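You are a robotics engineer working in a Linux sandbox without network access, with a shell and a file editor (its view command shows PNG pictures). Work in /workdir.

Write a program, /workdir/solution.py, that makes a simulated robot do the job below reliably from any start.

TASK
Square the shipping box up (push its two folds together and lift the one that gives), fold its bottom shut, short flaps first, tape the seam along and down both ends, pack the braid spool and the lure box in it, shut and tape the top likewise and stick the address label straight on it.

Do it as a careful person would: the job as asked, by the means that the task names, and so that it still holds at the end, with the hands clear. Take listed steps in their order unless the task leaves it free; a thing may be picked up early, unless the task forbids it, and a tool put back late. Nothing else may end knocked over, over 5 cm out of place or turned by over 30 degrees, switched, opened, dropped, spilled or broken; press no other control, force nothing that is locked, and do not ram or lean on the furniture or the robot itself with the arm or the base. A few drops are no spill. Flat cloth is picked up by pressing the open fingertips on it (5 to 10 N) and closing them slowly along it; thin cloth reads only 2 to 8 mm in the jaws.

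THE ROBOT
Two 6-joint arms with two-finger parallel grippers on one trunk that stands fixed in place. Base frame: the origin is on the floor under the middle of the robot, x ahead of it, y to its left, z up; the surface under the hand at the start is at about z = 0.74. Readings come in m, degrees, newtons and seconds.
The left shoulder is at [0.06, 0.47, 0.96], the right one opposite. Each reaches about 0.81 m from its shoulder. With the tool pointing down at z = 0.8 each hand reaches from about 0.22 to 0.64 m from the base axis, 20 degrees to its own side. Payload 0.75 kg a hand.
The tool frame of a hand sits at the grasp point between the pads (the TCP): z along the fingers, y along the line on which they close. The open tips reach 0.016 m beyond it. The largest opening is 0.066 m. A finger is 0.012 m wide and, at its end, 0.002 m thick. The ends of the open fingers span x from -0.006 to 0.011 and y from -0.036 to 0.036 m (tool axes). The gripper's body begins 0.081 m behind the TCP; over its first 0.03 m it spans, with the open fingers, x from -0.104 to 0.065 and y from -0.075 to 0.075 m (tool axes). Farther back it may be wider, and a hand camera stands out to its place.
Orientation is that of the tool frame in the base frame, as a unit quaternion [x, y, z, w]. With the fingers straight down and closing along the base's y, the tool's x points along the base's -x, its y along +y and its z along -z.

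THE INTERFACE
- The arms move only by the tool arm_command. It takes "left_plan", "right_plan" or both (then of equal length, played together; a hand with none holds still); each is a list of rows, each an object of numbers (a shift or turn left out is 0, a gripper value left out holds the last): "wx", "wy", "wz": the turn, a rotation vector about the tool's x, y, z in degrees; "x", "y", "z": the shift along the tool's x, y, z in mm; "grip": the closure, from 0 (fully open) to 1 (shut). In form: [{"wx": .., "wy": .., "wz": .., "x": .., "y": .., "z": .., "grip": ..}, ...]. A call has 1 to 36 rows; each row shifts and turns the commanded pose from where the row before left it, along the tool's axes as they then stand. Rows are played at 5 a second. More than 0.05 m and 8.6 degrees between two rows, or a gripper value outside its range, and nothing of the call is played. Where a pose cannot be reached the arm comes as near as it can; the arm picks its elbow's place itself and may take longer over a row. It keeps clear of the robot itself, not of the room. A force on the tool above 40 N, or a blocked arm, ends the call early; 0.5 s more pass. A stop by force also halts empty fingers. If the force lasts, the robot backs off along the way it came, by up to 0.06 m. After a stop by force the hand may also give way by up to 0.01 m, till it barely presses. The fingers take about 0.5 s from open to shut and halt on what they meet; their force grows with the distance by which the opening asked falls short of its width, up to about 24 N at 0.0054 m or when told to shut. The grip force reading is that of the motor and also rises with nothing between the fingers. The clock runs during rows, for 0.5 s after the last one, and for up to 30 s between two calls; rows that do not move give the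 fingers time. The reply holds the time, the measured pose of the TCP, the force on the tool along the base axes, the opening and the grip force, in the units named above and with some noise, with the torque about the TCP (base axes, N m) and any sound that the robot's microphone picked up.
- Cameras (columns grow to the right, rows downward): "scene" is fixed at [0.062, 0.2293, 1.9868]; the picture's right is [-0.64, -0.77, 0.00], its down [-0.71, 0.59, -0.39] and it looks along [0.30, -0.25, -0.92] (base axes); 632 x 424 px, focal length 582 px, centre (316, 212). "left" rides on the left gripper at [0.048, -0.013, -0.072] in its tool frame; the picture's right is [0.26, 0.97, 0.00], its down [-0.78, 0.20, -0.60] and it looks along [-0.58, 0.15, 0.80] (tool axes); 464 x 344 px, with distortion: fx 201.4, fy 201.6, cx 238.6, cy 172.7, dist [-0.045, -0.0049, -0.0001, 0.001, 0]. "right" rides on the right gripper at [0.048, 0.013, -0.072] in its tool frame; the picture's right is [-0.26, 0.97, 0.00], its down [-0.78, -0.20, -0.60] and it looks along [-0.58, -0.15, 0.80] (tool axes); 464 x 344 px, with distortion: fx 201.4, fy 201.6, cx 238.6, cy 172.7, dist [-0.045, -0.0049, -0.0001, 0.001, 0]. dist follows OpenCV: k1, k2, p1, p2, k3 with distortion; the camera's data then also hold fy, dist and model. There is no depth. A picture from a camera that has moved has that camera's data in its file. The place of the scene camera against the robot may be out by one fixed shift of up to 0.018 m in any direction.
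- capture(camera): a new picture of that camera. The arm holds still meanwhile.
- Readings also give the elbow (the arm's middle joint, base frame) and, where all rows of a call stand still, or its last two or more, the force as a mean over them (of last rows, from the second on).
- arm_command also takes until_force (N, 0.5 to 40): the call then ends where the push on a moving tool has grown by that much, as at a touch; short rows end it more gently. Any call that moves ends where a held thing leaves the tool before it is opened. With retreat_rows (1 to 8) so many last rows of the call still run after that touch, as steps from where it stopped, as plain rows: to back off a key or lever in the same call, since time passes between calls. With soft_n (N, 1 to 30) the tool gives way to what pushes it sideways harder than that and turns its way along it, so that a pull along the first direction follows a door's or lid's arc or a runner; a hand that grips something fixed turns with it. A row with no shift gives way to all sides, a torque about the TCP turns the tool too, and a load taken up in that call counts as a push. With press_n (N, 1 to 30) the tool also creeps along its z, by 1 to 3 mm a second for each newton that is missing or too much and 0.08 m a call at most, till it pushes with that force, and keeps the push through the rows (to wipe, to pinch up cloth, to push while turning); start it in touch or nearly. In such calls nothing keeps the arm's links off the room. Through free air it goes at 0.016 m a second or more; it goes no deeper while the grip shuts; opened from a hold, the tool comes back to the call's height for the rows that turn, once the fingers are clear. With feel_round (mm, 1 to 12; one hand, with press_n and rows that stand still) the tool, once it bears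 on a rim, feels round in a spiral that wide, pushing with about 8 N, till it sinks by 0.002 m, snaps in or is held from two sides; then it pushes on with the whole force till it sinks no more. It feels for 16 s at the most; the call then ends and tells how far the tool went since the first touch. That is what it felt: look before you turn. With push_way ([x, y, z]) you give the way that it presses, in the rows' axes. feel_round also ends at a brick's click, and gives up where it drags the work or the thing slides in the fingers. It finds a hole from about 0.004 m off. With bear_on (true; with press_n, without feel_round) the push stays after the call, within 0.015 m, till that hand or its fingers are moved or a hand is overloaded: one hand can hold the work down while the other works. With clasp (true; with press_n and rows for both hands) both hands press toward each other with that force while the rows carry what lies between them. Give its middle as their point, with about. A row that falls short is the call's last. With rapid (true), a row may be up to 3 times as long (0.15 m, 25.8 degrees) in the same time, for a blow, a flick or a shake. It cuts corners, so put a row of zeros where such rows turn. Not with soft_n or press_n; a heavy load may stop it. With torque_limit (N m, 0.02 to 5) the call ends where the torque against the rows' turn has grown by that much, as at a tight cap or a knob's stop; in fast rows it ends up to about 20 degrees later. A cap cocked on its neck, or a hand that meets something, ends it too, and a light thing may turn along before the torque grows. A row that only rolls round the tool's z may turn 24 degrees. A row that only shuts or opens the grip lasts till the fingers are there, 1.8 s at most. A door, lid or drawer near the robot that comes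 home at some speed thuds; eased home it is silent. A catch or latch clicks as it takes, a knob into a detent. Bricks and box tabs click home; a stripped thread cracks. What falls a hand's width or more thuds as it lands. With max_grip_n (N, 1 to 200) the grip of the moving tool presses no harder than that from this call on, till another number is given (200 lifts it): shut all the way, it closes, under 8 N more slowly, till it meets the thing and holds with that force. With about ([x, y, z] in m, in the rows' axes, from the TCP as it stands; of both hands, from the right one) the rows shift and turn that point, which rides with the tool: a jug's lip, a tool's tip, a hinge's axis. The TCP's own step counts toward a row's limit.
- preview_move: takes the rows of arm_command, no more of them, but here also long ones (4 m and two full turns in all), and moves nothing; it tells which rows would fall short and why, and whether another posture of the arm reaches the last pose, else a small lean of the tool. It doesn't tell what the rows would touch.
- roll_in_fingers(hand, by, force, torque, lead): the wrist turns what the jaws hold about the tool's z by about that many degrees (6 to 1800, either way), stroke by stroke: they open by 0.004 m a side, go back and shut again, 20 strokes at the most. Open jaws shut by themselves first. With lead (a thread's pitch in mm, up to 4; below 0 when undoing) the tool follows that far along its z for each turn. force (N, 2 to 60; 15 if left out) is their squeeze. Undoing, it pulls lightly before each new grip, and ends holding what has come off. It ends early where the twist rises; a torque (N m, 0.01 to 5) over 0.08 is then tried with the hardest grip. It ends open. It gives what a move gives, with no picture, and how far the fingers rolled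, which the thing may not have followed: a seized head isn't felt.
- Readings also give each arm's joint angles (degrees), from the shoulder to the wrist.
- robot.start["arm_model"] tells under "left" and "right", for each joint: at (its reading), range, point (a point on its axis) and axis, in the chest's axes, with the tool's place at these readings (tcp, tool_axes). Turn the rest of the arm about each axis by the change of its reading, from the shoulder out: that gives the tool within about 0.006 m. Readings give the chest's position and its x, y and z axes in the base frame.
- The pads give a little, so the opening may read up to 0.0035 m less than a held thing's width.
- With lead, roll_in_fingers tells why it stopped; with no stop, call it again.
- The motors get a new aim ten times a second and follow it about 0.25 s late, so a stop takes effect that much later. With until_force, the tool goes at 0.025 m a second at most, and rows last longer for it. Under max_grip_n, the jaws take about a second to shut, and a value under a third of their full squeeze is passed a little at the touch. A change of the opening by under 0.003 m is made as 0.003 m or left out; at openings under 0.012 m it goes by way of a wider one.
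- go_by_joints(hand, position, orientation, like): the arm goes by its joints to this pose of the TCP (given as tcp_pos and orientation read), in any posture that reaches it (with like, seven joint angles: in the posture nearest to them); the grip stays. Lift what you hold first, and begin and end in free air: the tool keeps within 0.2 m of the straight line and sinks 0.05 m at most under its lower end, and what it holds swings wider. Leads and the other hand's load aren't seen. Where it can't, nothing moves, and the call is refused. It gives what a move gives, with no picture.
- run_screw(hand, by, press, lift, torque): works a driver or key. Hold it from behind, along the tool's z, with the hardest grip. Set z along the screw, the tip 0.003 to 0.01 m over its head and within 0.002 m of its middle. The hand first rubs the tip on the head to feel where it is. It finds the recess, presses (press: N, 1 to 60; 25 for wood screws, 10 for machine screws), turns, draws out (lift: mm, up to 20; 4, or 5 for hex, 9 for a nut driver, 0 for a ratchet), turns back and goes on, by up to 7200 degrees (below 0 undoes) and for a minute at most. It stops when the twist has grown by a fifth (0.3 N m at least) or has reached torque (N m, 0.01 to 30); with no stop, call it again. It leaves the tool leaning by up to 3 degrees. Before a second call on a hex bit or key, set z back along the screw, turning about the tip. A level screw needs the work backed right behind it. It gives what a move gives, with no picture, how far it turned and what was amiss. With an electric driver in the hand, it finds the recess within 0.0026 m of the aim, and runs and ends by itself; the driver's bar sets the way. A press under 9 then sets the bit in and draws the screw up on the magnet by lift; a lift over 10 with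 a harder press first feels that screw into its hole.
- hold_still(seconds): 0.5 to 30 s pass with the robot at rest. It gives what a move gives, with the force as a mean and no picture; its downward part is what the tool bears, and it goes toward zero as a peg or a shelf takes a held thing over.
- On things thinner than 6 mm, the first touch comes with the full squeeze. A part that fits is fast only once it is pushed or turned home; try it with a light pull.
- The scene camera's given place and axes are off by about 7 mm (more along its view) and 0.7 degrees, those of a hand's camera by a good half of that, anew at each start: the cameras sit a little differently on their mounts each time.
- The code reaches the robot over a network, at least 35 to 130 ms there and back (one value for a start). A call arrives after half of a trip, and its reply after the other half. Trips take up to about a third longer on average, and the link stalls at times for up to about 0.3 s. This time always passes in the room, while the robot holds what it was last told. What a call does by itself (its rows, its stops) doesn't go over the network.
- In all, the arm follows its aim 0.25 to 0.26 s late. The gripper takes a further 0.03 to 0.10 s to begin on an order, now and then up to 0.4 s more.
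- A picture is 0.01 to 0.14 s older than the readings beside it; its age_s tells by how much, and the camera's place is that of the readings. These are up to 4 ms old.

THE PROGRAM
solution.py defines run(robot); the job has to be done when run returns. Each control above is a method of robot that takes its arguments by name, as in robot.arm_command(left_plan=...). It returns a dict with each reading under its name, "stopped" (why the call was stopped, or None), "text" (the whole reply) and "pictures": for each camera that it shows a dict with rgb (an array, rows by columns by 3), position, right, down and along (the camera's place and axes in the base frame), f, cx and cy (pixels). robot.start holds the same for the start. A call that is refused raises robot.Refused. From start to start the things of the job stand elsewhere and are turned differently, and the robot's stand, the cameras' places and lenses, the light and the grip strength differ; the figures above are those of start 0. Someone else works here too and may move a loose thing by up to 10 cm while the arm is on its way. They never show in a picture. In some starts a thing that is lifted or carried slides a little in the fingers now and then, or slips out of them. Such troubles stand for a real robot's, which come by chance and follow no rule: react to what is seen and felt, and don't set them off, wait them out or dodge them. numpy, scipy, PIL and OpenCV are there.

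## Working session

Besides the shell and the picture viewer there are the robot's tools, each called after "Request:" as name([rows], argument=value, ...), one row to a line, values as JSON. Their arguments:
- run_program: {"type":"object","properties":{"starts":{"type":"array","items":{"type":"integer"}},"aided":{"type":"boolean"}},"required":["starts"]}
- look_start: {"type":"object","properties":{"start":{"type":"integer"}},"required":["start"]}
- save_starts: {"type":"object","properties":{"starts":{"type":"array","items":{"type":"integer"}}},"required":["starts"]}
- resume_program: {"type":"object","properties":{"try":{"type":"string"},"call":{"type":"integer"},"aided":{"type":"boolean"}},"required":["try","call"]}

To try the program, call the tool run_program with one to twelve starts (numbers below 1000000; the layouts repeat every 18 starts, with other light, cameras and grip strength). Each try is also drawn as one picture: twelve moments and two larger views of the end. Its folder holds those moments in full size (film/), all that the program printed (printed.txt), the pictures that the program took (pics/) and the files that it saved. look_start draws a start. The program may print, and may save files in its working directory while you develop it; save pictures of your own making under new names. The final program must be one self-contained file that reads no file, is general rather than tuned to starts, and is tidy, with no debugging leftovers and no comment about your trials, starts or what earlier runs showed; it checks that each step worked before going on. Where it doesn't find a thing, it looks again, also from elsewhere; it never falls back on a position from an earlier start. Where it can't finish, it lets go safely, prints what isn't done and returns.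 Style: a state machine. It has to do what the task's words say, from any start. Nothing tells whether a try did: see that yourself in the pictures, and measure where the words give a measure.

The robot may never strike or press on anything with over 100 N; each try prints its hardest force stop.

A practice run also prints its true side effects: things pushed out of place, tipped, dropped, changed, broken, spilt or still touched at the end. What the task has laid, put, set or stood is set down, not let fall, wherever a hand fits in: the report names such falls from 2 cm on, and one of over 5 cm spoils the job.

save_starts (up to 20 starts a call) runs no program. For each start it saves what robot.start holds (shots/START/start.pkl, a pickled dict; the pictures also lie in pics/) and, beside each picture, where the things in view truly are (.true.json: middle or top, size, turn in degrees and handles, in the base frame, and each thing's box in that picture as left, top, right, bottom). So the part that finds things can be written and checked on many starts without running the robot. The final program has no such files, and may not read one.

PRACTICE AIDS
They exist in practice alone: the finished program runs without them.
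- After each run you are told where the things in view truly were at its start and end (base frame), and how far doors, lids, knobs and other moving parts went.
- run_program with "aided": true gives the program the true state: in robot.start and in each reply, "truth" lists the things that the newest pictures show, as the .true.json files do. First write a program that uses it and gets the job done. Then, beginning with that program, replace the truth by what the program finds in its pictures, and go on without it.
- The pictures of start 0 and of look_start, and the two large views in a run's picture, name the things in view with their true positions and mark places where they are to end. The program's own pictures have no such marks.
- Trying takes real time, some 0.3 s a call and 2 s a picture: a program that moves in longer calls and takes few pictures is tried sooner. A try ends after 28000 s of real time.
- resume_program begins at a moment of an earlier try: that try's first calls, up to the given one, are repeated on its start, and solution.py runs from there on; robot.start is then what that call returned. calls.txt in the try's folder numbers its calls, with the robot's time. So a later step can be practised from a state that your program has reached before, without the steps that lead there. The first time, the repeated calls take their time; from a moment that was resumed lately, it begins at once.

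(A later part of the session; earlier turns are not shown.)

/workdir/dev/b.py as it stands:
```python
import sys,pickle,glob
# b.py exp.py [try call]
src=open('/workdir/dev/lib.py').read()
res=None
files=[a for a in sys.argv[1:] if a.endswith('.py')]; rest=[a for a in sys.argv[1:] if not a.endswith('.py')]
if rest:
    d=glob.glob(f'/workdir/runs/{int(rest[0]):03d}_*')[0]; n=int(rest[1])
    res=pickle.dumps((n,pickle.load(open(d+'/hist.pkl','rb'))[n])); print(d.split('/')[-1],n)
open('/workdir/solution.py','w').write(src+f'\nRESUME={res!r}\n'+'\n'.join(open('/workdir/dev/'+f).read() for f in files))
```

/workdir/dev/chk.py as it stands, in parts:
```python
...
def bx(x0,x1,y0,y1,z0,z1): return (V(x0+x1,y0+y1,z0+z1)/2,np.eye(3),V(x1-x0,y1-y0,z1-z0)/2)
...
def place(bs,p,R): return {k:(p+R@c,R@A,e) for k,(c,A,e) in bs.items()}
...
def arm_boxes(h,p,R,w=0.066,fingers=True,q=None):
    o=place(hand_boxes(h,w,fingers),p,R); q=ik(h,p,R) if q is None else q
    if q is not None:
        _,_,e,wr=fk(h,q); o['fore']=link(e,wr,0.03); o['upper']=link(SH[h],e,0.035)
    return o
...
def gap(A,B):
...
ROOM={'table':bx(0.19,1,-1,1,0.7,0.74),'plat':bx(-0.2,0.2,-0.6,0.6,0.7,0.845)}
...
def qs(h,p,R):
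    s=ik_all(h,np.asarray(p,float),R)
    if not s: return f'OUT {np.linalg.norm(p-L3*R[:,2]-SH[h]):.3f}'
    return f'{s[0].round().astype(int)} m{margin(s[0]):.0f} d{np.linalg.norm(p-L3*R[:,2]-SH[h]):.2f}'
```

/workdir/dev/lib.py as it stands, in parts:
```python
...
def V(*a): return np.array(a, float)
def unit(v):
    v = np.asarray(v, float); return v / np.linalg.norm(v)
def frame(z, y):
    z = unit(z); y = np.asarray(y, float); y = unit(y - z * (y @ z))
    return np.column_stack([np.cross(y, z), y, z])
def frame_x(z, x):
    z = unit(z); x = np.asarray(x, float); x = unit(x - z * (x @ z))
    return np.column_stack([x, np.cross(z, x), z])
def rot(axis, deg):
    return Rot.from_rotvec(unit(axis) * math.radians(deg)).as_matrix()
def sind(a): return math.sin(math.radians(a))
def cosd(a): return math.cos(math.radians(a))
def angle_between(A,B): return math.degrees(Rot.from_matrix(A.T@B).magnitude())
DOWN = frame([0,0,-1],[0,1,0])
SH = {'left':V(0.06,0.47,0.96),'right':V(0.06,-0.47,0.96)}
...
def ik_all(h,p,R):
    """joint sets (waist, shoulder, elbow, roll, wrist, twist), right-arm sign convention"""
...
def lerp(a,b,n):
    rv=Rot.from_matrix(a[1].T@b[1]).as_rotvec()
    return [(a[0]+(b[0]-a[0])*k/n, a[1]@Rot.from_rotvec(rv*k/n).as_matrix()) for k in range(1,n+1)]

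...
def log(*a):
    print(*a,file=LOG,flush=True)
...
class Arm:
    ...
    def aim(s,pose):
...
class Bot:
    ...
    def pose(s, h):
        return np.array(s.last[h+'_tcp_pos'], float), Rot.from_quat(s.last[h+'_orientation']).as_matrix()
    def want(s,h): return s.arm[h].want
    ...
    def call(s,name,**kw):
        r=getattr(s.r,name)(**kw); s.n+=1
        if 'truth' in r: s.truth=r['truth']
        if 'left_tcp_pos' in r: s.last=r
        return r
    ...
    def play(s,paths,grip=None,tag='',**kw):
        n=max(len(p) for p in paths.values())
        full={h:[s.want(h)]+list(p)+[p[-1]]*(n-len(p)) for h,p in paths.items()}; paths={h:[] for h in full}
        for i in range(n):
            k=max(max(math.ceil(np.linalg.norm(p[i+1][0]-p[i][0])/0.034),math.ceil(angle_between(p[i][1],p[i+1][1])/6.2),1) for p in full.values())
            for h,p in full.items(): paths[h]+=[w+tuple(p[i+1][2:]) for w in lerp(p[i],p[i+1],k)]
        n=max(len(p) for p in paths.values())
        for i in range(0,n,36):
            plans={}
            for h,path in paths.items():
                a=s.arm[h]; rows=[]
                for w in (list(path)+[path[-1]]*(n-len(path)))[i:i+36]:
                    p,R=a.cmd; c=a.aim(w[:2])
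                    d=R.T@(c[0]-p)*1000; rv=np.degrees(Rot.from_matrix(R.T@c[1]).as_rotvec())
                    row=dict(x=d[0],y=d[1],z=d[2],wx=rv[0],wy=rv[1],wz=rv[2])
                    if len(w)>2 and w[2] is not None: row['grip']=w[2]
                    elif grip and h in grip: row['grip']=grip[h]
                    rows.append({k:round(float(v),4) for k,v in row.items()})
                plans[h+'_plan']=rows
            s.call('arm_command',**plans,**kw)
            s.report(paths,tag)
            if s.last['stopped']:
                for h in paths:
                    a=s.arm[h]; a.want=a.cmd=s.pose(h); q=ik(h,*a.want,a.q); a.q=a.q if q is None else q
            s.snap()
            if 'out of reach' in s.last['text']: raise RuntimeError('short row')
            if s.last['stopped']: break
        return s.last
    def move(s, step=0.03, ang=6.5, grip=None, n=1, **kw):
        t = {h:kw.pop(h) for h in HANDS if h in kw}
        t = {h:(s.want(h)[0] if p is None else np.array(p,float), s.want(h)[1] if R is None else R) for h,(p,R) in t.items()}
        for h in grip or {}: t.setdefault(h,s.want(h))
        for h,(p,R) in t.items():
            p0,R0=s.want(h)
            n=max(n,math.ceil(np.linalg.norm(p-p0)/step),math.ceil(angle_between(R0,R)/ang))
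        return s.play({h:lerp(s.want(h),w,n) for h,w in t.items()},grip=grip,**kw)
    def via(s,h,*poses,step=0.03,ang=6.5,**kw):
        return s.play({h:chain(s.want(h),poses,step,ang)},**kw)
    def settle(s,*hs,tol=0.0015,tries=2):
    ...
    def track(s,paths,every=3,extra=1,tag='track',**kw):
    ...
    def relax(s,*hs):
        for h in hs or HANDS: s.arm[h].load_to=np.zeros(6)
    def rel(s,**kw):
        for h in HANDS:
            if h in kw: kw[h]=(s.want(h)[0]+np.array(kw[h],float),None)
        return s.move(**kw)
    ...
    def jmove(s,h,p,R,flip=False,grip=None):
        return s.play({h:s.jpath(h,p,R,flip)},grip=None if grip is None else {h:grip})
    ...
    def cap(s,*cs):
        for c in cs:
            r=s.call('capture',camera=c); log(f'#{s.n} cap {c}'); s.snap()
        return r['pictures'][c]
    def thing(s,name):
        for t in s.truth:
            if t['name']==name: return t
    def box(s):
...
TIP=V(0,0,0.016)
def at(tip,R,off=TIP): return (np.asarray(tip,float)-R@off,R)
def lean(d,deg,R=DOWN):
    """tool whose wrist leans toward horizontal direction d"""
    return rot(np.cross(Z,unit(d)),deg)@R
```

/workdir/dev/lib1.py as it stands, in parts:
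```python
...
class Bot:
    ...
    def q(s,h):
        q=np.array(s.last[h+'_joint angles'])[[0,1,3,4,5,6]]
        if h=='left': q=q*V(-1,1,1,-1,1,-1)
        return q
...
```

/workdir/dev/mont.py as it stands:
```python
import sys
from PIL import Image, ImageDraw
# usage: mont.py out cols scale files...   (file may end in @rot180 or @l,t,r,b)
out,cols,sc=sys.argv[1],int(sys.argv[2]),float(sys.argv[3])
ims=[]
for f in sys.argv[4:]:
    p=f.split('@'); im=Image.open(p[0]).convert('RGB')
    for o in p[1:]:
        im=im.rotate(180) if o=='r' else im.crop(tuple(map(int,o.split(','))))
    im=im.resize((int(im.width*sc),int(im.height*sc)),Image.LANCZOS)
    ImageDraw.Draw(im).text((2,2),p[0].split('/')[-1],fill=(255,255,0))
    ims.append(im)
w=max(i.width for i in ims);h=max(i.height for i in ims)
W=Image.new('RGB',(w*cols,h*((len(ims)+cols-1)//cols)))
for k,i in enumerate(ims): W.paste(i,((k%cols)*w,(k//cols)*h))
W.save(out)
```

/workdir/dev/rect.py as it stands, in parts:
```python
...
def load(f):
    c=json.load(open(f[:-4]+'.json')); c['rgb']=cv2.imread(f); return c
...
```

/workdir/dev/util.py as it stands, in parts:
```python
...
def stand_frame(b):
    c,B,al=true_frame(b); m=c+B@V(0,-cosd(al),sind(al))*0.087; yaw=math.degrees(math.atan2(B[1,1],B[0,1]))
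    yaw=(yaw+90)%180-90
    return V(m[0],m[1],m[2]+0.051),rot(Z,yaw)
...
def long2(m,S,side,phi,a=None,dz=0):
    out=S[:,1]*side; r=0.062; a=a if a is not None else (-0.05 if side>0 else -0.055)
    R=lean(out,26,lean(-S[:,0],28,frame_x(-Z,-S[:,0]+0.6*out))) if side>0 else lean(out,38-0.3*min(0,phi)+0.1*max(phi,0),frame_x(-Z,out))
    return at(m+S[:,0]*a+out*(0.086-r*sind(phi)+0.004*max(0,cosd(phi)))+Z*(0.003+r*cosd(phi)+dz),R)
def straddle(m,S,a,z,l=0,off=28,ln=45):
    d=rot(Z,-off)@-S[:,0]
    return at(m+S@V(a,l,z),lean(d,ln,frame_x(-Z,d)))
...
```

```bash
cd /workdir/dev; cat > gun2.py <<'E'
ROLLER=V(0.14,-0.05,0)
def gframe(S,lam): return rot(S[:,1],-lam)@np.column_stack([-Z,S[:,0],-S[:,1]])
def gtool(G,psi): return frame(G@V(cosd(psi),0,-sind(psi)),-G[:,1])
GRIP2=V(-0.048,-0.017,-0.011)-ROLLER
def gpose(m,S,a,z,lam,psi=55,l=0,grip=GRIP2):
    G=gframe(S,lam); return at(m+S@V(a,l,z)+G@grip,gtool(G,psi))
def gboxes(Q,G):
    o={'handle':bx(-.153,-.033,-.029,-.005,-.016,.016),'roll':bx(-.005,.085,-.04,.05,-.03,.03),'roll2':bx(-.017,.097,-.02,.03,-.03,.03),'roll3':bx(.015,.065,-.052,.062,-.03,.03),'nose':bx(.09,.148,-.058,-.03,-.03,.03)}
    return place(o,Q-G@ROLLER,G)
def gtrue(b,m=None,S=None):
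    t=b.thing('red tape gun')
    if not t: log('    no gun'); return
    c=V(*t['centre']); h=V(*t['handles'][0]); p,R=b.pose('right'); gy=-R[:,1]; d=c-h; gx=unit(d-gy*(d@gy)); gz=np.cross(gx,gy)
    de=math.degrees(math.atan2(d@gy,d@gx))-10.4; G=rot(gz,de)@np.column_stack([gx,gy,gz])
    Q=c+G@ROLLER; b.mem['grip']=G.T@(p+R@TIP-Q); b.mem['psi']=math.degrees(math.atan2(gx@R[:,0],gx@R[:,2]))
    o=f"    gun: grip {(b.mem['grip']*1000).round()} psi {b.mem['psi']:.0f} de {de:.0f}"
    if m is not None: g=S.T@G[:,0]; o+=f' roller {(S.T@(Q-m)*1000).round()} lam {math.degrees(math.atan2(g[0],-g[2])):.0f} off {math.degrees(math.asin(g[1])):.0f}'
    log(o); return Q,G
E
python3 - <<'E'
from chk import *
exec(open('util.py').read()); exec(open('gun2.py').read())
for top in (0.927,0.845):
  S=rot(Z,-35); m=V(0.39,-0.115,top); print(top)
  for psi in (45,55):
    print(' psi',psi)
    for a,z,lam in((0.17,0.03,-10),(0.15,-0.05,-20),(0.1,-0.05,-20),(0.1,0,0),(0.0,0,15),(-0.06,0,25),(-0.11,0,35),(-0.145,0,55),(-0.115,-0.03,65),(-0.115,-0.055,70),(-0.22,-0.0,60)):
        p,R=gpose(m,S,a,z,lam,psi); A=arm_boxes('right',p,R,0.023); G_=gframe(S,lam)
        B=gboxes(m+S@V(a,0,z),G_)
        L=straddle(m,S,-0.03 if a>0 else 0.05,0)
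        LA=arm_boxes('left',*L)
        print('  ',a,z,lam,p.round(2),qs('right',p,R),gap(A,ROOM),gap(B,ROOM),'L',gap(A,LA),gap(B,LA))
import pickle,json,glob
for s in range(18):
    T=json.load(open(glob.glob(f'../shots/{s}/pics/*scene*.true.json')[0])); T=T['things'] if isinstance(T,dict) else T
    t=[x for x in T if x['name']=='red tape gun']
    if not t: print(s,'no gun'); continue
    t=t[0]; G=rot(Z,t['yaw']); o=[]
    for psi in (55,):
        p,R=at(V(*t['centre'])+G@(GRIP2+ROLLER),gtool(G,psi)); sol=ik_all('right',p,R)
        o.append(f"{[q.round().astype(int).tolist() for q in sol]} {gap(arm_boxes('right',p,R,0.066,False),ROOM)}")
    print(s,t['centre'],t['yaw'],o)
E
```

```text
0.927
 psi 45
   0.17 0.03 -10 [ 0.58 -0.25  1.15] [ 11  25  49  36  77 -39] m45 d0.57 90:upper/plat 206:nose/table L 244:rail/hous 168:nose/f0+
   0.15 -0.05 -20 [ 0.59 -0.26  1.05] [  8  29  63  46  71 -47] m41 d0.55 89:upper/plat 123:nose/table L 240:rail/hous 159:nose/f0+
   0.1 -0.05 -20 [ 0.55 -0.23  1.05] [ 12  21  75  47  65 -48] m49 d0.51 92:upper/plat 123:nose/table L 196:rail/hous 112:nose/f0+
   0.1 0 0 [ 0.5  -0.19  1.13] [ 24   6  80  26  55 -38] m64 d0.50 101:upper/plat 179:nose/table L 141:rail/hous 99:nose/f0+
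   0.0 0 15 [ 0.37 -0.1   1.13] [ 53  -4  94 -13  45  -2] m74 d0.46 109:upper/plat 177:nose/table L -1:f0-/hous -23:roll/hous
   -0.06 0 25 [ 0.3  -0.05  1.12] [ 73  -1  93 -39  53  21] m71 d0.46 107:upper/plat 140:nose/plat L 14:f0-/wrist -28:roll/wrist
   -0.11 0 35 [ 0.23 -0.    1.11] [ 87   8  87 -53  65  32] m61 d0.48 103:upper/plat 108:nose/plat L 56:f0-/fore -15:roll/wrist
   -0.145 0 55 [0.15 0.05 1.07] [100  26  75 -67  81  34] m44 d0.51 91:upper/plat 90:nose/plat L 95:f0-/fore 20:roll/wrist
   -0.115 -0.03 65 [0.16 0.05 1.01] [100  31  82 -75  81  39] m39 d0.49 89:upper/plat 76:nose/plat L 102:f0-/fore 23:roll/wrist
   -0.115 -0.055 70 [0.15 0.05 0.97] [102  37  82 -78  83  42] m33 d0.50 68:rail/plat 53:nose/plat L 126:f0-/fore 44:roll2/cam
   -0.22 -0.0 60 [0.08 0.1  1.06] [107  43  49 -69  92  25] m27 d0.57 82:upper/plat 71:nose/plat L 127:f0-/upper 64:roll/fore
 psi 55
   0.17 0.03 -10 [ 0.58 -0.25  1.15] [  9  19  65  47  64 -49] m51 d0.54 95:upper/plat 206:nose/table L 238:rail/hous 168:nose/f0+
   0.15 -0.05 -20 [ 0.59 -0.26  1.05] [  7  24  75  58  61 -59] m46 d0.51 92:upper/plat 123:nose/table L 238:rail/hous 159:nose/f0+
   0.1 -0.05 -20 [ 0.55 -0.23  1.05] [ 11  17  86  60  56 -60] m53 d0.48 95:upper/plat 123:nose/table L 194:rail/hous 112:nose/f0+
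   0.1 0 0 [ 0.5  -0.19  1.12] [ 23   2  91  40  44 -51] m68 d0.47 104:upper/plat 179:nose/table L 137:rail/hous 99:nose/f0+
   0.0 0 15 [ 0.37 -0.11  1.13] [ 52  -8 104 -12  29  -4] m74 d0.42 112:upper/plat 177:nose/table L -2:f0-/hous -23:roll/hous
   -0.06 0 25 [ 0.3  -0.05  1.12] [ 72  -5 103 -48  39  30] m75 d0.42 111:upper/plat 140:nose/plat L 15:f0-/wrist -28:roll/wrist
   -0.11 0 35 [ 0.23 -0.    1.11] [ 87   3  98 -63  53  42] m67 d0.44 106:upper/plat 108:nose/plat L 57:f0-/fore -15:roll/wrist
   -0.145 0 55 [0.15 0.05 1.07] [100  20  87 -75  71  42] m50 d0.48 94:upper/plat 90:nose/plat L 96:f0-/fore 20:roll/wrist
   -0.115 -0.03 65 [0.16 0.04 1.01] [100  26  93 -83  73  47] m44 d0.46 91:upper/plat 76:nose/plat L 103:f0-/fore 23:roll/wrist
   -0.115 -0.055 70 [0.15 0.05 0.97] [101  32  93 -86  75  50] m38 d0.46 62:rail/plat 53:nose/plat L 127:f0-/fore 44:roll2/cam
   -0.22 -0.0 60 [0.08 0.1  1.05] [107  35  67 -75  81  35] m35 d0.54 85:upper/plat 71:nose/plat L 128:f0-/upper 64:roll/fore
0.845
 psi 45
   0.17 0.03 -10 [ 0.58 -0.25  1.07] [ 11  23  69  40  64 -50] m47 d0.53 91:upper/plat 124:nose/table L 244:rail/hous 168:nose/f0+
   0.15 -0.05 -20 [ 0.59 -0.26  0.97] [  8  32  74  51  62 -59] m38 d0.52 87:upper/plat 41:nose/table L 240:rail/hous 159:nose/f0+
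   0.1 -0.05 -20 [ 0.55 -0.23  0.97] [ 12  25  85  53  56 -60] m45 d0.48 90:upper/plat 41:nose/table L 196:rail/hous 112:nose/f0+
   0.1 0 0 [ 0.5  -0.19  1.04] [ 24   8  94  33  42 -48] m62 d0.45 100:upper/plat 97:nose/table L 141:rail/hous 99:nose/f0+
   0.0 0 15 [ 0.37 -0.1   1.05] [ 53  -2 107 -19  30   5] m71 d0.41 107:upper/plat 95:nose/table L -1:f0-/hous -23:roll/hous
   -0.06 0 25 [ 0.3  -0.05  1.04] [ 73   2 106 -49  41  36] m68 d0.41 105:upper/plat 94:nose/table L 14:f0-/wrist -28:roll/wrist
   -0.11 0 35 [ 0.23 -0.    1.03] [ 87  11  98 -60  56  46] m59 d0.44 101:upper/plat 65:nose/plat L 53:f0-/fore -15:roll/wrist
   -0.145 0 55 [0.15 0.05 0.99] [100  30  83 -70  76  46] m40 d0.49 89:upper/plat 28:nose/plat L 101:f0-/fore 20:roll/wrist
   -0.115 -0.03 65 [0.16 0.05 0.93] [100  39  86 -77  78  51] m31 d0.48 31:rail/plat 11:roll3/plat L 116:f0-/fore 23:roll/wrist
   -0.115 -0.055 70 [0.15 0.05 0.89] [102  46  83 -79  81  52] m24 d0.49 -14:rail/plat -14:roll3/plat L 145:f0-/fore 44:roll2/cam
   -0.22 -0.0 60 [0.08 0.1  0.97] [107  47  59 -69  87  37] m23 d0.56 81:rail/plat -7:nose/plat L 142:f0-/fore 72:roll3/fore
 psi 55
   0.17 0.03 -10 [ 0.58 -0.25  1.06] [  9  19  80  54  54 -63] m51 d0.50 94:upper/plat 124:nose/table L 238:rail/hous 168:nose/f0+
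   0.15 -0.05 -20 [ 0.59 -0.26  0.97] [  7  29  84  65  55 -73] m41 d0.49 89:upper/plat 41:nose/table L 238:rail/hous 159:nose/f0+
   0.1 -0.05 -20 [ 0.55 -0.23  0.97] [ 11  23  95  69  50 -76] m47 d0.45 92:upper/plat 41:nose/table L 194:rail/hous 112:nose/f0+
   0.1 0 0 [ 0.5  -0.19  1.04] [ 23   5 103  54  33 -69] m65 d0.42 102:upper/plat 97:nose/table L 137:rail/hous 99:nose/f0+
   0.0 0 15 [ 0.37 -0.11  1.04] [ 52  -5 116 -25  14  10] m62 d0.37 109:upper/plat 95:nose/table L -2:f0-/hous -23:roll/hous
   -0.06 0 25 [ 0.3  -0.05  1.04] [ 72  -1 115 -68  30  54] m63 d0.38 107:upper/plat 94:nose/table L 15:f0-/wrist -28:roll/wrist
   -0.11 0 35 [ 0.23 -0.    1.03] [ 87   8 108 -75  48  60] m62 d0.40 103:upper/plat 65:nose/plat L 55:f0-/fore -15:roll/wrist
   -0.145 0 55 [0.15 0.05 0.99] [100  26  94 -80  68  56] m44 d0.45 91:rail/plat 28:nose/plat L 102:f0-/fore 20:roll/wrist
   -0.115 -0.03 65 [0.16 0.04 0.93] [100  35  96 -87  72  60] m35 d0.45 24:rail/plat 11:roll3/plat L 117:f0-/fore 23:roll/wrist
   -0.115 -0.055 70 [0.15 0.05 0.89] [101  42  93 -89  75  61] m28 d0.46 -20:rail/plat -14:roll3/plat L 146:f0-/fore 44:roll2/cam
   -0.22 -0.0 60 [0.08 0.1  0.97] [107  40  74 -77  78  47] m30 d0.52 73:rail/plat -7:nose/plat L 143:f0-/fore 72:roll3/fore
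0 [0.414, -0.491, 0.769] 10.0 ['[[-20, 17, 153, 140, 26, 12], [-20, 17, 153, -40, -26, -168]] -14:hous/plat']
1 [0.45, -0.395, 0.769] 24.0 ['[[-2, 19, 144, 136, 22, 20], [-2, 19, 144, -44, -22, -160]] 32:hous/plat']
2 no gun
3 no gun
4 no gun
5 no gun
6 no gun
7 no gun
8 no gun
9 [0.417, -0.408, 0.769] 4.0 ['[[10, 16, 154, -172, 26, -2], [10, 16, 154, 8, -26, 178]] -14:hous/plat']
10 no gun
11 no gun
12 no gun
13 [0.441, -0.52, 0.769] 15.0 ['[[-27, 20, 143, 114, 25, 28], [-27, 20, 143, -66, -25, -152]] 12:hous/plat']
14 no gun
15 [0.455, -0.421, 0.769] -5.0 ['[[12, 19, 147, -153, 22, -11], [12, 19, 147, 27, -22, 169]] 18:hous/plat']
16 [0.524, -0.423, 0.769] 3.0 ['[[4, 24, 133, -177, 12, -2], [4, 24, 133, 3, -12, 178]] 54:hous/table']
17 [0.545, -0.488, 0.769] 20.0 ['[[-16, 28, 122, 90, 20, 59], [-16, 28, 122, -90, -20, -121]] 54:hous/table']
```

```bash
cd /workdir/dev; cat >> gun2.py <<'E'
def side_hold(m,S,a,z,l=0.058,ln=42,off=18):
    d=rot(Z,off)@S[:,1]; return at(m+S@V(a,l,z),lean(d,ln,frame_x(-Z,d)))
def gun_down(c,yaw,h='right'):
    G=rot(Z,yaw); tip=c+G@V(-0.048,-0.017,-0.006); w=math.degrees(math.atan2(*(tip-SH[h])[1::-1])); rel=yaw-w
    if abs(rel)<9: yaw=w+math.copysign(9,rel+3)
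    return tip,rot(Z,yaw)
E
cat > f4.py <<'E'
def exp(b):
    m,S=stand_frame(b); b.mem.update(m=m,S=S); A=0.01
    up=lambda w,z,o=0:(w[0]+Z*z+S[:,1]*o,w[1]); R=lambda a,dz=0:long2(m,S,-1,a,dz=dz)
    b.move(right=up(R(-10),0.07,-0.02),grip={'right':1}); b.move(right=up(R(-10),0.0,-0.02))
    b.track({'right':[R(-10+k*5.7) for k in range(1,19)]},every=3,extra=0); b.relax(); b.move(right=R(90,-0.004),n=5); b.box()
    b.rel(left=S@V(0,0.025,0.07),step=0.012); b.move(left=straddle(m,S,A,0.07,0.02),grip={'left':0}); b.settle('left'); b.box()
    b.track({'left':[straddle(m,S,A,0.05-k*0.005,0.018-k*0.0018) for k in range(0,11)]},every=3,extra=0); b.box()
    b.move(left=straddle(m,S,A,-0.01),n=3); b.box()
    b.rel(right=S@V(0,-0.05,0.05)); b.move(right=(V(0.33,-0.33,1.03),DOWN),grip={'right':0}); b.box()
    b.move(right=(V(0.40,-0.47,0.95),DOWN)); b.cap('scene','right')
    t=b.thing('red tape gun'); tip,G=gun_down(V(*t['centre']),t['yaw']); R=gtool(G,90); b.mem.update(tip=tip,G=G)
    b.jmove('right',*at(tip+Z*0.07,R)); b.settle('right'); b.cap('right')
    b.move(right=at(tip,R),step=0.015); b.settle('right')
    b.move(grip={'right':1},n=6,max_grip_n=10); gtrue(b)
    r=0.195
    b.play({'right':[at(tip+G@V(r*(1-cosd(a)),0,r*sind(a)),R) for a in range(3,31,3)]}); gtrue(b)
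    b.move(grip={'right':1},n=3,max_grip_n=200); gtrue(b)
    b.move(right=(V(0.40,-0.48,1.05),None)); gtrue(b)
    b.jmove('right',*gpose(m,S,0.18,0.02,0,l=-0.03)); gtrue(b,m,S); b.cap('left','scene')
E
python3 b.py util.py gun2.py f4.py 42 103
```

```text
042_start4 103
```

Request:
resume_program(try="042_start4", call=103, aided=true)

```text
start 4: the program ran to its end; ended at 260 s after 39 calls; force stops 0; side effects: order carton back bottom is still touched; order carton front bottom is still touched; order gun is still touched; picture: runs/055_start4/film.png
truly, at the start (base frame, m): shipping box middle [0.45, -0.09, 0.742], turned -90.0 degrees; braid spool middle [0.41, 0.085, 0.76], turned -173.0 degrees; shipping box inside top [0.405, -0.09, 0.828], turned -90.0 degrees; lure box middle [0.389, 0.234, 0.757], turned -20.0 degrees; address label middle [0.57, 0.14, 0.815], turned -90.0 degrees; shipping box front bottom flap middle [0.356, -0.09, 0.742], turned to 0.0 degrees (shut 90.0, open 0.0); shipping box left bottom flap middle [0.36, -0.055, 0.749], turned to 0.0 degrees (shut 90.0, open 0.0); shipping box back bottom flap middle [0.356, -0.26, 0.752], turned to 0.0 degrees (shut 90.0, open 0.0); shipping box left wall middle [0.45, -0.055, 0.749], turned to 2.0 degrees (shut 90.0, open 0.0); shipping box back wall middle [0.45, -0.26, 0.752], turned to 178.0 degrees (shut 90.0, open 0.0); label feeder middle [0.596, 0.14, 0.777], turned -90.0 degrees; shipping box left top flap middle [0.54, -0.055, 0.749], turned to 0.0 degrees (shut 90.0, open 0.0); shipping box front top flap middle [0.544, -0.09, 0.742], turned to 0.0 degrees (shut 90.0, open 0.0); shipping box back top flap middle [0.544, -0.26, 0.752], turned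 to 0.0 degrees (shut 90.0, open 0.0); black crank grip middle [0.48, 0.485, 0.766], turned -90.0 degrees; gold cap nut middle [0.55, 0.5, 0.757], turned -90.0 degrees
truly, at the end (base frame, m): shipping box middle [0.435, -0.045, 0.876], turned 146.0 degrees; braid spool middle [0.41, 0.085, 0.76], turned -173.0 degrees; shipping box inside top [0.387, -0.117, 0.921], turned 146.0 degrees; lure box middle [0.389, 0.234, 0.757], turned -20.0 degrees; address label middle [0.57, 0.14, 0.815], turned -90.0 degrees; shipping box front bottom flap middle [0.411, -0.081, 0.927], turned to 90.3 degrees (shut 90.0, open 0.0); shipping box back bottom flap middle [0.357, -0.15, 0.928], turned to 89.4 degrees (shut 90.0, open 0.0); shipping box left bottom flap middle [0.451, -0.158, 0.923], turned to 90.0 degrees (shut 90.0, open 0.0); red tape gun middle [0.554, -0.266, 1.075], turned -127.0 degrees; shipping box right bottom flap middle [0.318, -0.073, 0.923], turned to 90.0 degrees (shut 90.0, open 0.0); shipping box back wall middle [0.333, -0.186, 0.876], turned to 92.3 degrees (shut 90.0, open 0.0); shipping box left wall middle [0.486, -0.183, 0.876], turned to 87.7 degrees (shut 90.0, open 0.0); shipping box right wall middle [0.283, -0.048, 0.876], turned to 87.7 degrees (shut 90.0, open 0.0); shipping box right top flap middle [0.283, -0.048, 0.787], turned to 0.2 degrees (shut 90.0, open 0.0); label feeder middle [0.596, 0.14, 0.777], turned -90.0 degrees; leaflet middle [0.784, -0.175, 0.873], turned -90.0 degrees
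truly, parts that move: shipping box front bottom flap turns from 90 (shut) to 0 (open) degrees: 0 at the start, 0 to 90.3 on the way, 90.3 at the end; shipping box left bottom flap turns from 90 (shut) to 0 (open) degrees: 0 at the start, 0 to 90 on the way, 90 at the end; shipping box back bottom flap turns from 90 (shut) to 0 (open) degrees: 0 at the start, 0 to 90.3 on the way, 89.4 at the end; shipping box left wall turns from 90 (shut) to 0 (open) degrees: 2 at the start, 2 to 88.2 on the way, 87.7 at the end; shipping box back wall turns from 90 (shut) to 0 (open) degrees: 178 at the start, 91.8 to 178 on the way, 92.3 at the end; shipping box left top flap turns from 90 (shut) to 0 (open) degrees: 0 at the start, -0.3 to 0 on the way, -0.3 at the end; shipping box front top flap turns from 90 (shut) to 0 (open) degrees: 0 at the start, -2.6 to 2.6 on the way, -1.3 at the end; shipping box back top flap turns from 90 (shut) to 0 (open) degrees: 0 at the start, -2.3 to 2.8 on the way, 1.5 at the end
```

```bash
cd /workdir; ./dev/L | tail -32; python3 dev/mont.py /tmp/a.png 2 1.3 $(ls runs/055_start4/pics/*.png | tail -4)
```

```text
#115 settle l 398 -93 1010 e 1 0 1 F -4 8 -2 w66
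#116 settle l 395 -92 1005 e -2 0 -3 F 0 2 2 w66
    BOX[0.437, -0.041, 0.876] y146 t90 babof=90 batf=-1 fbof=53 ftf=2 lbof=90 lw=88 rbof=90 rw=88
#117 track l 392 -97 979 e -1 0 1 F 1 0 2 w66
#118 track l 390 -102 967 e 0 -1 4 F 1 0 6 w66
#119 track l 388 -107 951 e 0 -1 3 F -1 2 7 w66
#120 track l 385 -110 949 e 0 -1 11 F -4 5 11 w66
    BOX[0.434, -0.046, 0.876] y146 t90 babof=90 batf=3 fbof=90 ftf=-3 lbof=90 lw=88 rbof=90 rw=88
#121  l 388 -114 949 e 3 -5 21 F 1 -3 14 w66
    BOX[0.434, -0.046, 0.876] y146 t90 babof=90 batf=2 fbof=90 ftf=-2 lbof=90 lw=88 rbof=90 rw=88
#122  r 290 -152 986 e 1 2 -1 F 4 5 0 w0
#123  r 330 -327 1027 e 0 3 -3 F -5 -2 -3 w66
    BOX[0.435, -0.045, 0.876] y146 t90 babof=89 batf=2 fbof=90 ftf=-1 lbof=90 lw=88 rbof=90 rw=88
#124  r 401 -469 949 e 1 1 -1 F -5 1 -2 w66
#127  r 418 -498 881 e 1 2 -2 F 0 1 3 w66
#128  r 421 -514 847 e 1 2 -2 F 2 1 2 w66
#129 settle r 420 -518 849 e 1 -2 0 F 0 1 -3 w66
#130 settle r 420 -516 848 e 0 0 0 F 6 -2 -2 w66
#132  r 420 -514 779 e 0 2 0 F 2 -1 2 w66
#133 settle r 419 -518 778 e 0 -2 -1 F -5 1 1 w66
#134 settle r 420 -516 779 e 0 0 0 F -1 0 -3 w66
#135  r 421 -515 780 e 2 1 1 F 0 0 0 w22
    gun: grip [-186.   31.   -5.] psi 90 de -1
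#136  r 442 -510 872 e -3 1 -4 F -1 0 -7 w22
    gun: grip [-184.   33.   -4.] psi 60 de -0
#137  r 442 -510 873 e -3 1 -4 F -2 -1 -8 w22
    gun: grip [-184.   33.   -4.] psi 60 de 0
#138  r 397 -480 1044 e -3 0 -6 F 0 -1 -8 w22
    gun: grip [-185.   35.   -4.] psi 60 de -1
#139  r 489 -354 1080 e -2 -2 -5 F -7 -1 -8 w22
#140  r 540 -260 1137 e -1 -2 -7 F -8 -2 -8 w22
    gun: grip [-194.   35.    0.] psi 65 de 0 roller [177. -58.  11.] lam -0 off -11
```

View /tmp/a.png

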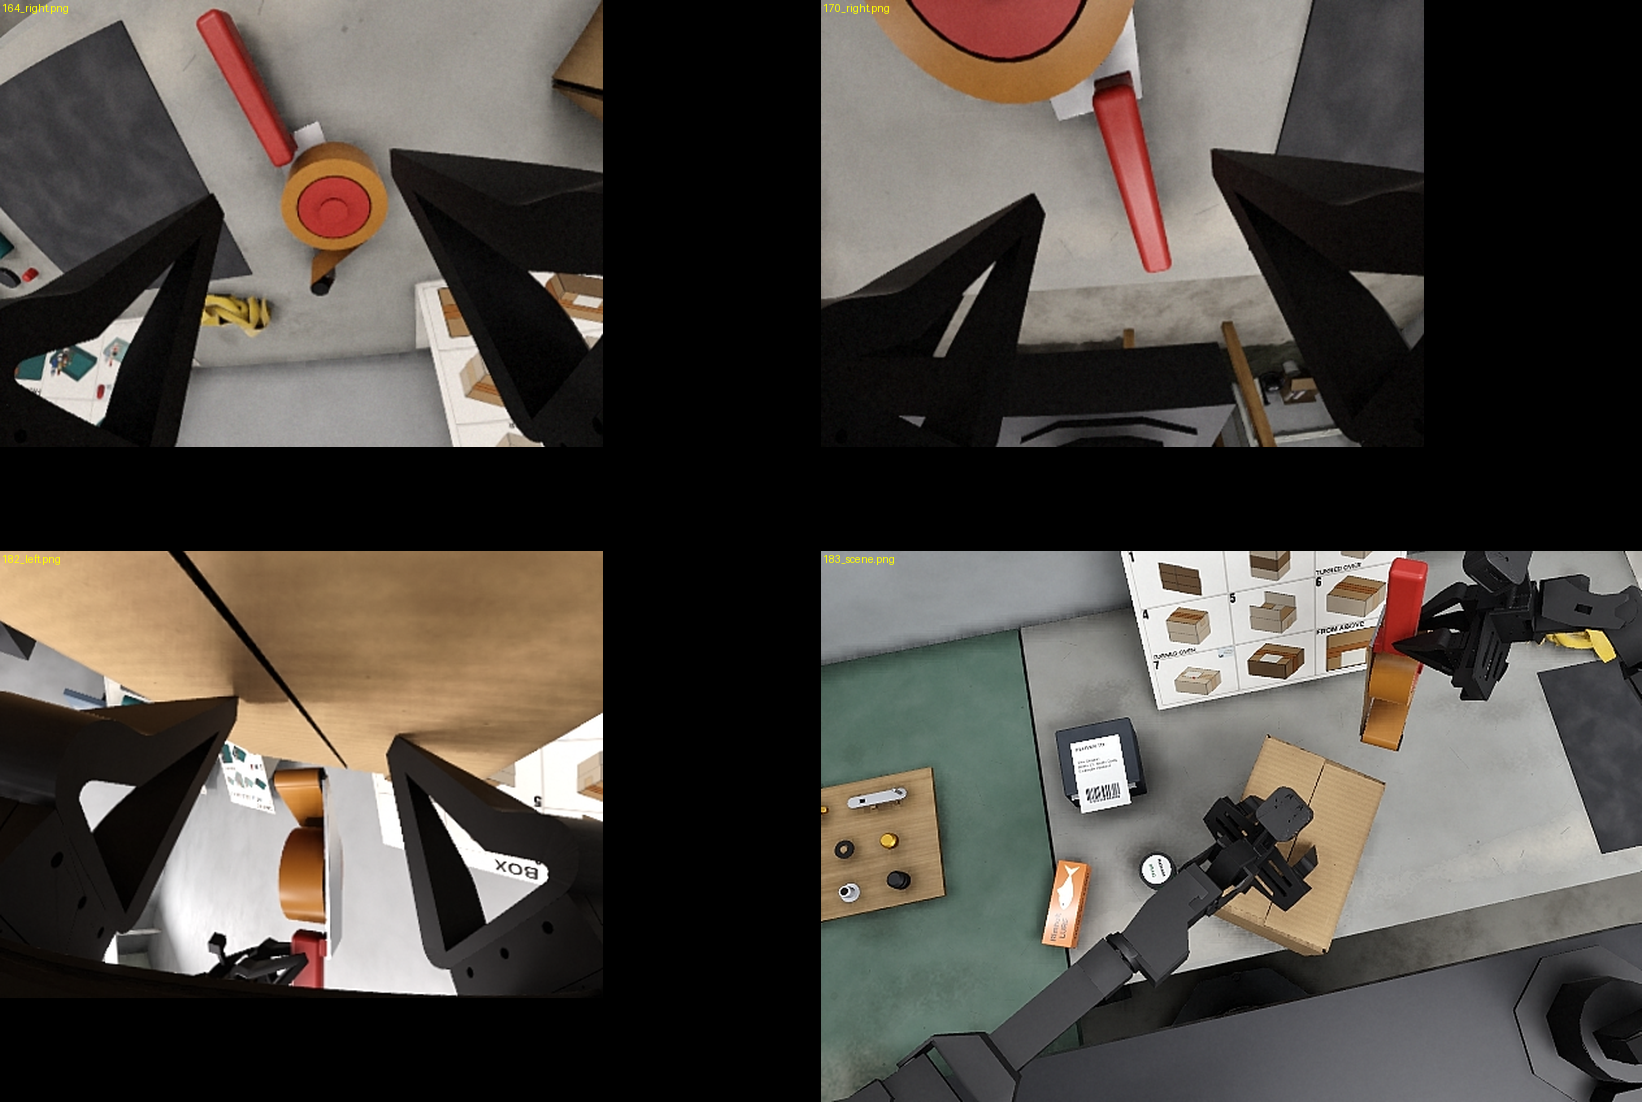

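```bash
cd /workdir/dev; tail -3 ../runs/055_start4/calls.txt; cat > f4.py <<'E'
def exp(b):
    m,S=stand_frame(b); b.mem.update(m=m,S=S); gtrue(b,m,S)
    b.move(right=gpose(m,S,0.17,-0.02,-20,psi=b.mem['psi'],grip=b.mem['grip'])); gtrue(b,m,S)
    g=b.mem['grip']; psi=b.mem['psi']
    P=lambda a,z,lam:gpose(m,S,a,z,lam,psi=psi,grip=g)
    err=lambda:S.T@(b.pose('right')[0]-b.want('right')[0])
    b.move(right=P(0.15,-0.047,-20)); gtrue(b,m,S)
    b.move(right=P(0.102,-0.047,-20),step=0.008); gtrue(b,m,S)
    b.move(right=P(0.102,-0.025,-10),step=0.006); gtrue(b,m,S)
    b.move(right=P(0.102,-0.005,-3),step=0.006); gtrue(b,m,S)
    z=-0.005
    while z<0.035 and err()[0]>0.006:
        z+=0.004; b.move(right=P(0.102,z,0)); gtrue(b,m,S)
    z-=0.008; b.move(right=P(0.08,z,0),step=0.008); gtrue(b,m,S); b.box(); b.cap('left')
    b.relax(); b.via('left',(b.want('left')[0]+S@V(-0.01,0,0.05),None),side_hold(m,S,-0.03,0.03)); b.move(left=side_hold(m,S,-0.03,-0.008),step=0.01); b.box(); gtrue(b,m,S)
    for a,lam in((0.03,12),(-0.03,22),(-0.09,30)):
        z+=np.clip(err()[2]-0.012,-0.004,0.004)
        b.move(right=P(a,z,lam),step=0.008); gtrue(b,m,S)
    b.box(); b.cap('scene'); b.mem.update(z=z,g=g,ps=psi)
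    for a,lam in((-0.115,40),(-0.13,52),(-0.14,62)):
        b.move(right=P(a,z,lam),step=0.006); gtrue(b,m,S)
    for a,dz,lam in((-0.12,-0.008,66),(-0.10,-0.015,68),(-0.10,-0.03,68),(-0.10,-0.05,68)):
        b.move(right=P(a,z+dz,lam),step=0.006); gtrue(b,m,S)
    b.box()
E
python3 b.py util.py gun2.py f4.py 55 142
```

```text
140 259.9 s arm_command
141 259.9 s capture
142 260.0 s capture
055_start4 142
```

Request:
resume_program(try="055_start4", call=142, aided=true)

```text
start 4: the program crashed; ended at 275 s after 15 calls; force stops 0; side effects: order carton front bottom is still touched; order gun is still touched; picture: runs/056_start4/film.png
truly, at the start (base frame, m): shipping box middle [0.45, -0.09, 0.742], turned -90.0 degrees; braid spool middle [0.41, 0.085, 0.76], turned -173.0 degrees; shipping box inside top [0.405, -0.09, 0.828], turned -90.0 degrees; lure box middle [0.389, 0.234, 0.757], turned -20.0 degrees; address label middle [0.57, 0.14, 0.815], turned -90.0 degrees; shipping box front bottom flap middle [0.356, -0.09, 0.742], turned to 0.0 degrees (shut 90.0, open 0.0); shipping box left bottom flap middle [0.36, -0.055, 0.749], turned to 0.0 degrees (shut 90.0, open 0.0); shipping box back bottom flap middle [0.356, -0.26, 0.752], turned to 0.0 degrees (shut 90.0, open 0.0); shipping box left wall middle [0.45, -0.055, 0.749], turned to 2.0 degrees (shut 90.0, open 0.0); shipping box back wall middle [0.45, -0.26, 0.752], turned to 178.0 degrees (shut 90.0, open 0.0); label feeder middle [0.596, 0.14, 0.777], turned -90.0 degrees; shipping box left top flap middle [0.54, -0.055, 0.749], turned to 0.0 degrees (shut 90.0, open 0.0); shipping box front top flap middle [0.544, -0.09, 0.742], turned to 0.0 degrees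 (shut 90.0, open 0.0); shipping box back top flap middle [0.544, -0.26, 0.752], turned to 0.0 degrees (shut 90.0, open 0.0); black crank grip middle [0.48, 0.485, 0.766], turned -90.0 degrees; gold cap nut middle [0.55, 0.5, 0.757], turned -90.0 degrees
truly, at the end (base frame, m): shipping box middle [0.436, -0.044, 0.876], turned 146.0 degrees; braid spool middle [0.41, 0.085, 0.76], turned -173.0 degrees; shipping box inside top [0.388, -0.116, 0.921], turned 146.0 degrees; lure box middle [0.389, 0.234, 0.757], turned -20.0 degrees; address label middle [0.57, 0.14, 0.815], turned -90.0 degrees; shipping box front bottom flap middle [0.412, -0.08, 0.927], turned to 90.3 degrees (shut 90.0, open 0.0); shipping box back bottom flap middle [0.358, -0.149, 0.927], turned to 90.1 degrees (shut 90.0, open 0.0); shipping box left bottom flap middle [0.451, -0.157, 0.923], turned to 90.0 degrees (shut 90.0, open 0.0); red tape gun middle [0.491, -0.189, 1.083], turned -18.0 degrees; shipping box right bottom flap middle [0.318, -0.072, 0.923], turned to 90.0 degrees (shut 90.0, open 0.0); shipping box back wall middle [0.334, -0.185, 0.876], turned to 92.3 degrees (shut 90.0, open 0.0); shipping box right wall middle [0.283, -0.047, 0.876], turned to 87.7 degrees (shut 90.0, open 0.0); shipping box right top flap middle [0.283, -0.047, 0.787], turned to 0.2 degrees (shut 90.0, open 0.0); label feeder middle [0.596, 0.14, 0.777], turned -90.0 degrees; leaflet middle [0.784, -0.175, 0.873], turned -90.0 degrees
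truly, parts that move: shipping box front bottom flap turns from 90 (shut) to 0 (open) degrees: 0 at the start, 0 to 90.3 on the way, 90.3 at the end; shipping box left bottom flap turns from 90 (shut) to 0 (open) degrees: 0 at the start, 0 to 90 on the way, 90 at the end; shipping box back bottom flap turns from 90 (shut) to 0 (open) degrees: 0 at the start, 0 to 90.3 on the way, 90.1 at the end; shipping box left wall turns from 90 (shut) to 0 (open) degrees: 2 at the start, 2 to 88.2 on the way, 87.7 at the end; shipping box back wall turns from 90 (shut) to 0 (open) degrees: 178 at the start, 91.8 to 178 on the way, 92.3 at the end; shipping box left top flap turns from 90 (shut) to 0 (open) degrees: 0 at the start, -0.3 to 0 on the way, -0.3 at the end; shipping box front top flap turns from 90 (shut) to 0 (open) degrees: 0 at the start, -2.6 to 2.6 on the way, -0.4 at the end; shipping box back top flap turns from 90 (shut) to 0 (open) degrees: 0 at the start, -2.3 to 2.8 on the way, 0.7 at the end
Traceback (most recent call last):
  File "solution.py", line 218, in run
    try: exp(b)
         ~~~^^^
  File "solution.py", line 370, in exp
    b.relax(); b.via('left',(b.want('left')[0]+S@V(-0.01,0,0.05),None),side_hold(m,S,-0.03,0.03)); b.move(left=side_hold(m,S,-0.03,-0.008),step=0.01); b.box(); gtrue(b,m,S)
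               ~~~~~^^^^^^^^^^^^^^^^^^^^^^^^^^^^^^^^^^^^^^^^^^^^^^^^^^^^^^^^^^^^^^^^^^^^^^^^^^^^^
  File "solution.py", line 154, in via
    return s.play({h:chain(s.want(h),poses,step,ang)},**kw)
           ~~~~~~^^^^^^^^^^^^^^^^^^^^^^^^^^^^^^^^^^^^^^^^^^
  File "solution.py", line 136, in play
    s.call('arm_command',**plans,**kw)
    ~~~~~~^^^^^^^^^^^^^^^^^^^^^^^^^^^^
  File "solution.py", line 99, in call
    r=getattr(s.r,name)(**kw); s.n+=1
Refused: row 1 steps farther than a row can; nothing moved
```

```bash
cd /workdir; ./dev/L
```

```text
/workdir/runs/056_start4
    gun: grip [-194.   35.    0.] psi 65 de 0 roller [174. -58.  11.] lam -0 off -11
#143  r 600 -280 1077 e -3 -2 -6 F -10 0 -5 w22
    gun: grip [-196.   35.    1.] psi 65 de -0 roller [168.  -7. -29.] lam -20 off -1
#144  r 586 -269 1048 e 0 -1 -11 F 13 0 -6 w22
    gun: grip [-196.   37.    1.] psi 65 de -1 roller [146.  -6. -56.] lam -21 off -1
#145  r 557 -262 1051 e 11 -20 -7 F 14 -3 -4 w22
    gun: grip [-195.   38.    0.] psi 65 de 3 roller [136. -12. -61.] lam -15 off -0
#146  r 528 -240 1087 e 9 -16 -9 F 12 -1 -4 w22
    gun: grip [-195.   38.    0.] psi 65 de 4 roller [137. -13. -39.] lam -4 off -1
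#147  r 508 -226 1112 e 10 -15 -10 F 12 -1 -5 w22
    gun: grip [-195.   38.   -0.] psi 65 de 4 roller [136. -12. -18.] lam 3 off -1
#148  r 500 -220 1120 e 9 -16 -9 F 12 -1 -4 w22
    gun: grip [-194.   39.    0.] psi 64 de 4 roller [135. -10. -11.] lam 6 off -1
#149  r 499 -219 1123 e 8 -15 -10 F 3 -3 -9 w22
    gun: grip [-194.   39.    0.] psi 65 de 5 roller [137. -12.  -8.] lam 7 off -1
#150  r 499 -219 1126 e 9 -15 -11 F 4 -3 -9 w22
    gun: grip [-194.   39.    0.] psi 65 de 4 roller [136. -12.  -5.] lam 6 off -1
#151  r 499 -219 1130 e 9 -15 -11 F 4 -3 -9 w22
    gun: grip [-194.   38.    0.] psi 65 de 4 roller [136. -12.  -1.] lam 6 off -1
#152  r 498 -216 1139 e 7 -11 -6 F 3 -2 -7 w22
    !! None ['heard: rip']
    gun: grip [-194.   38.    0.] psi 65 de 4 roller [132.  -8.   8.] lam 6 off -1
#153  r 497 -215 1142 e 7 -11 -7 F 4 -2 -7 w22
    gun: grip [-195.   38.   -0.] psi 65 de 4 roller [131.  -9.  10.] lam 6 off -1
#154  r 489 -204 1146 e -1 0 -7 F -1 0 -7 w22
    gun: grip [-196.   37.    0.] psi 65 de 1 roller [102.  -4.  15.] lam 1 off -1
#155  r 472 -194 1145 e 0 -2 0 F 7 2 3 w22
    !! None ['heard: rip']
    gun: grip [-195.   37.    0.] psi 65 de 1 roller [81. -2. 16.] lam 1 off 0
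    BOX[0.436, -0.044, 0.876] y146 t90 babof=90 fbof=90 lbof=90 lw=88 rbof=90 rw=88
           ~~~~~~~~~~~~^^
Refused: row 1 steps farther than a row can; nothing moved
```

```bash
cd /workdir/dev; python3 - <<'E'
s=open('lib.py').read()
a=s.index("        n=max(len(p) for p in paths.values())\n        for i in range(0,n,36):"); b=s.index("            s.call('arm_command',**plans,**kw)")
s=s[:a]+'''        allrows={h:[] for h in paths}
        for ws in zip(*paths.values()):
            legs={h:(s.arm[h].cmd,s.arm[h].aim(w[:2])) for h,w in zip(paths,ws)}
            k=max(max(math.ceil(np.linalg.norm(c[0]-o[0])/0.048),math.ceil(angle_between(o[1],c[1])/8.4),1) for o,c in legs.values())
            for h,w in zip(paths,ws):
                p,R=legs[h][0]
                for c in lerp(*legs[h],k):
                    d=R.T@(c[0]-p)*1000; rv=np.degrees(Rot.from_matrix(R.T@c[1]).as_rotvec()); p,R=c
                    row=dict(x=d[0],y=d[1],z=d[2],wx=rv[0],wy=rv[1],wz=rv[2])
                    if len(w)>2 and w[2] is not None: row['grip']=w[2]
                    elif grip and h in grip: row['grip']=grip[h]
                    allrows[h].append({k_:round(float(v),4) for k_,v in row.items()})
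        for i in range(0,len(allrows[h]),36):
            plans={h+'_plan':r[i:i+36] for h,r in allrows.items()}
'''+s[b:]
open('lib.py','w').write(s)
s=open('f4.py').read()
s=s.replace("b.move(right=P(0.102,-0.047,-20),step=0.008); gtrue(b,m,S)","for a in (0.102,0.092,0.082): b.move(right=P(a,-0.047,-20),step=0.008); gtrue(b,m,S)").replace('P(0.102,-0.025','P(0.082,-0.025').replace('P(0.102,-0.005','P(0.082,-0.005').replace('P(0.102,z,0)','P(0.085,z,0)').replace("z-=0.008;","z-=0.012;").replace("err()[2]-0.012","err()[2]-0.004")
open('f4.py','w').write(s)
E
python3 b.py util.py gun2.py f4.py 55 142
```

```text
055_start4 142
```

Request:
resume_program(try="055_start4", call=142, aided=true)

```text
start 4: the program ran to its end; ended at 303 s after 29 calls; force stops 0; side effects: order carton front bottom is still touched; order gun is still touched; picture: runs/057_start4/film.png
truly, at the start (base frame, m): shipping box middle [0.45, -0.09, 0.742], turned -90.0 degrees; braid spool middle [0.41, 0.085, 0.76], turned -173.0 degrees; shipping box inside top [0.405, -0.09, 0.828], turned -90.0 degrees; lure box middle [0.389, 0.234, 0.757], turned -20.0 degrees; address label middle [0.57, 0.14, 0.815], turned -90.0 degrees; shipping box front bottom flap middle [0.356, -0.09, 0.742], turned to 0.0 degrees (shut 90.0, open 0.0); shipping box left bottom flap middle [0.36, -0.055, 0.749], turned to 0.0 degrees (shut 90.0, open 0.0); shipping box back bottom flap middle [0.356, -0.26, 0.752], turned to 0.0 degrees (shut 90.0, open 0.0); shipping box left wall middle [0.45, -0.055, 0.749], turned to 2.0 degrees (shut 90.0, open 0.0); shipping box back wall middle [0.45, -0.26, 0.752], turned to 178.0 degrees (shut 90.0, open 0.0); label feeder middle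 [0.596, 0.14, 0.777], turned -90.0 degrees; shipping box left top flap middle [0.54, -0.055, 0.749], turned to 0.0 degrees (shut 90.0, open 0.0); shipping box front top flap middle [0.544, -0.09, 0.742], turned to 0.0 degrees (shut 90.0, open 0.0); shipping box back top flap middle [0.544, -0.26, 0.752], turned to 0.0 degrees (shut 90.0, open 0.0); black crank grip middle [0.48, 0.485, 0.766], turned -90.0 degrees; gold cap nut middle [0.55, 0.5, 0.757], turned -90.0 degrees
truly, at the end (base frame, m): shipping box middle [0.43, -0.018, 0.876], turned 138.0 degrees; braid spool middle [0.41, 0.085, 0.76], turned -173.0 degrees; shipping box inside top [0.372, -0.082, 0.921], turned 138.0 degrees; lure box middle [0.389, 0.234, 0.757], turned -20.0 degrees; address label middle [0.57, 0.14, 0.815], turned -90.0 degrees; shipping box front bottom flap middle [0.401, -0.05, 0.927], turned to 90.3 degrees (shut 90.0, open 0.0); red tape gun middle [0.193, 0.023, 1.014], turned -18.0 degrees; shipping box right bottom flap middle [0.311, -0.028, 0.923], turned to 90.3 degrees (shut 90.0, open 0.0); shipping box left bottom flap middle [0.429, -0.133, 0.923], turned to 90.8 degrees (shut 90.0, open 0.0); shipping box back bottom flap middle [0.332, -0.119, 0.956], turned to 48.2 degrees (shut 90.0, open 0.0); shipping box right wall middle [0.28, 0.002, 0.876], turned to 88.3 degrees (shut 90.0, open 0.0); shipping box back wall middle [0.31, -0.143, 0.876], turned to 91.7 degrees (shut 90.0, open 0.0); shipping box right top flap middle [0.28, 0.002, 0.787], turned to 0.2 degrees (shut 90.0, open 0.0); label feeder middle [0.596, 0.14, 0.777], turned -90.0 degrees; leaflet middle [0.784, -0.175, 0.873], turned -90.0 degrees
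truly, parts that move: shipping box front bottom flap turns from 90 (shut) to 0 (open) degrees: 0 at the start, 0 to 90.3 on the way, 90.3 at the end; shipping box left bottom flap turns from 90 (shut) to 0 (open) degrees: 0 at the start, 0 to 95.2 on the way, 90.8 at the end; shipping box back bottom flap turns from 90 (shut) to 0 (open) degrees: 0 at the start, 0 to 90 on the way, 48.2 at the end; shipping box left wall turns from 90 (shut) to 0 (open) degrees: 2 at the start, 2 to 88.7 on the way, 88.3 at the end; shipping box back wall turns from 90 (shut) to 0 (open) degrees: 178 at the start, 91.3 to 178 on the way, 91.7 at the end; shipping box left top flap turns from 90 (shut) to 0 (open) degrees: 0 at the start, 0 to 0 on the way, 0 at the end; shipping box front top flap turns from 90 (shut) to 0 (open) degrees: 0 at the start, 0 to 0 on the way, 0 at the end; shipping box back top flap turns from 90 (shut) to 0 (open) degrees: 0 at the start, 0 to 0 on the way, 0 at the end
```

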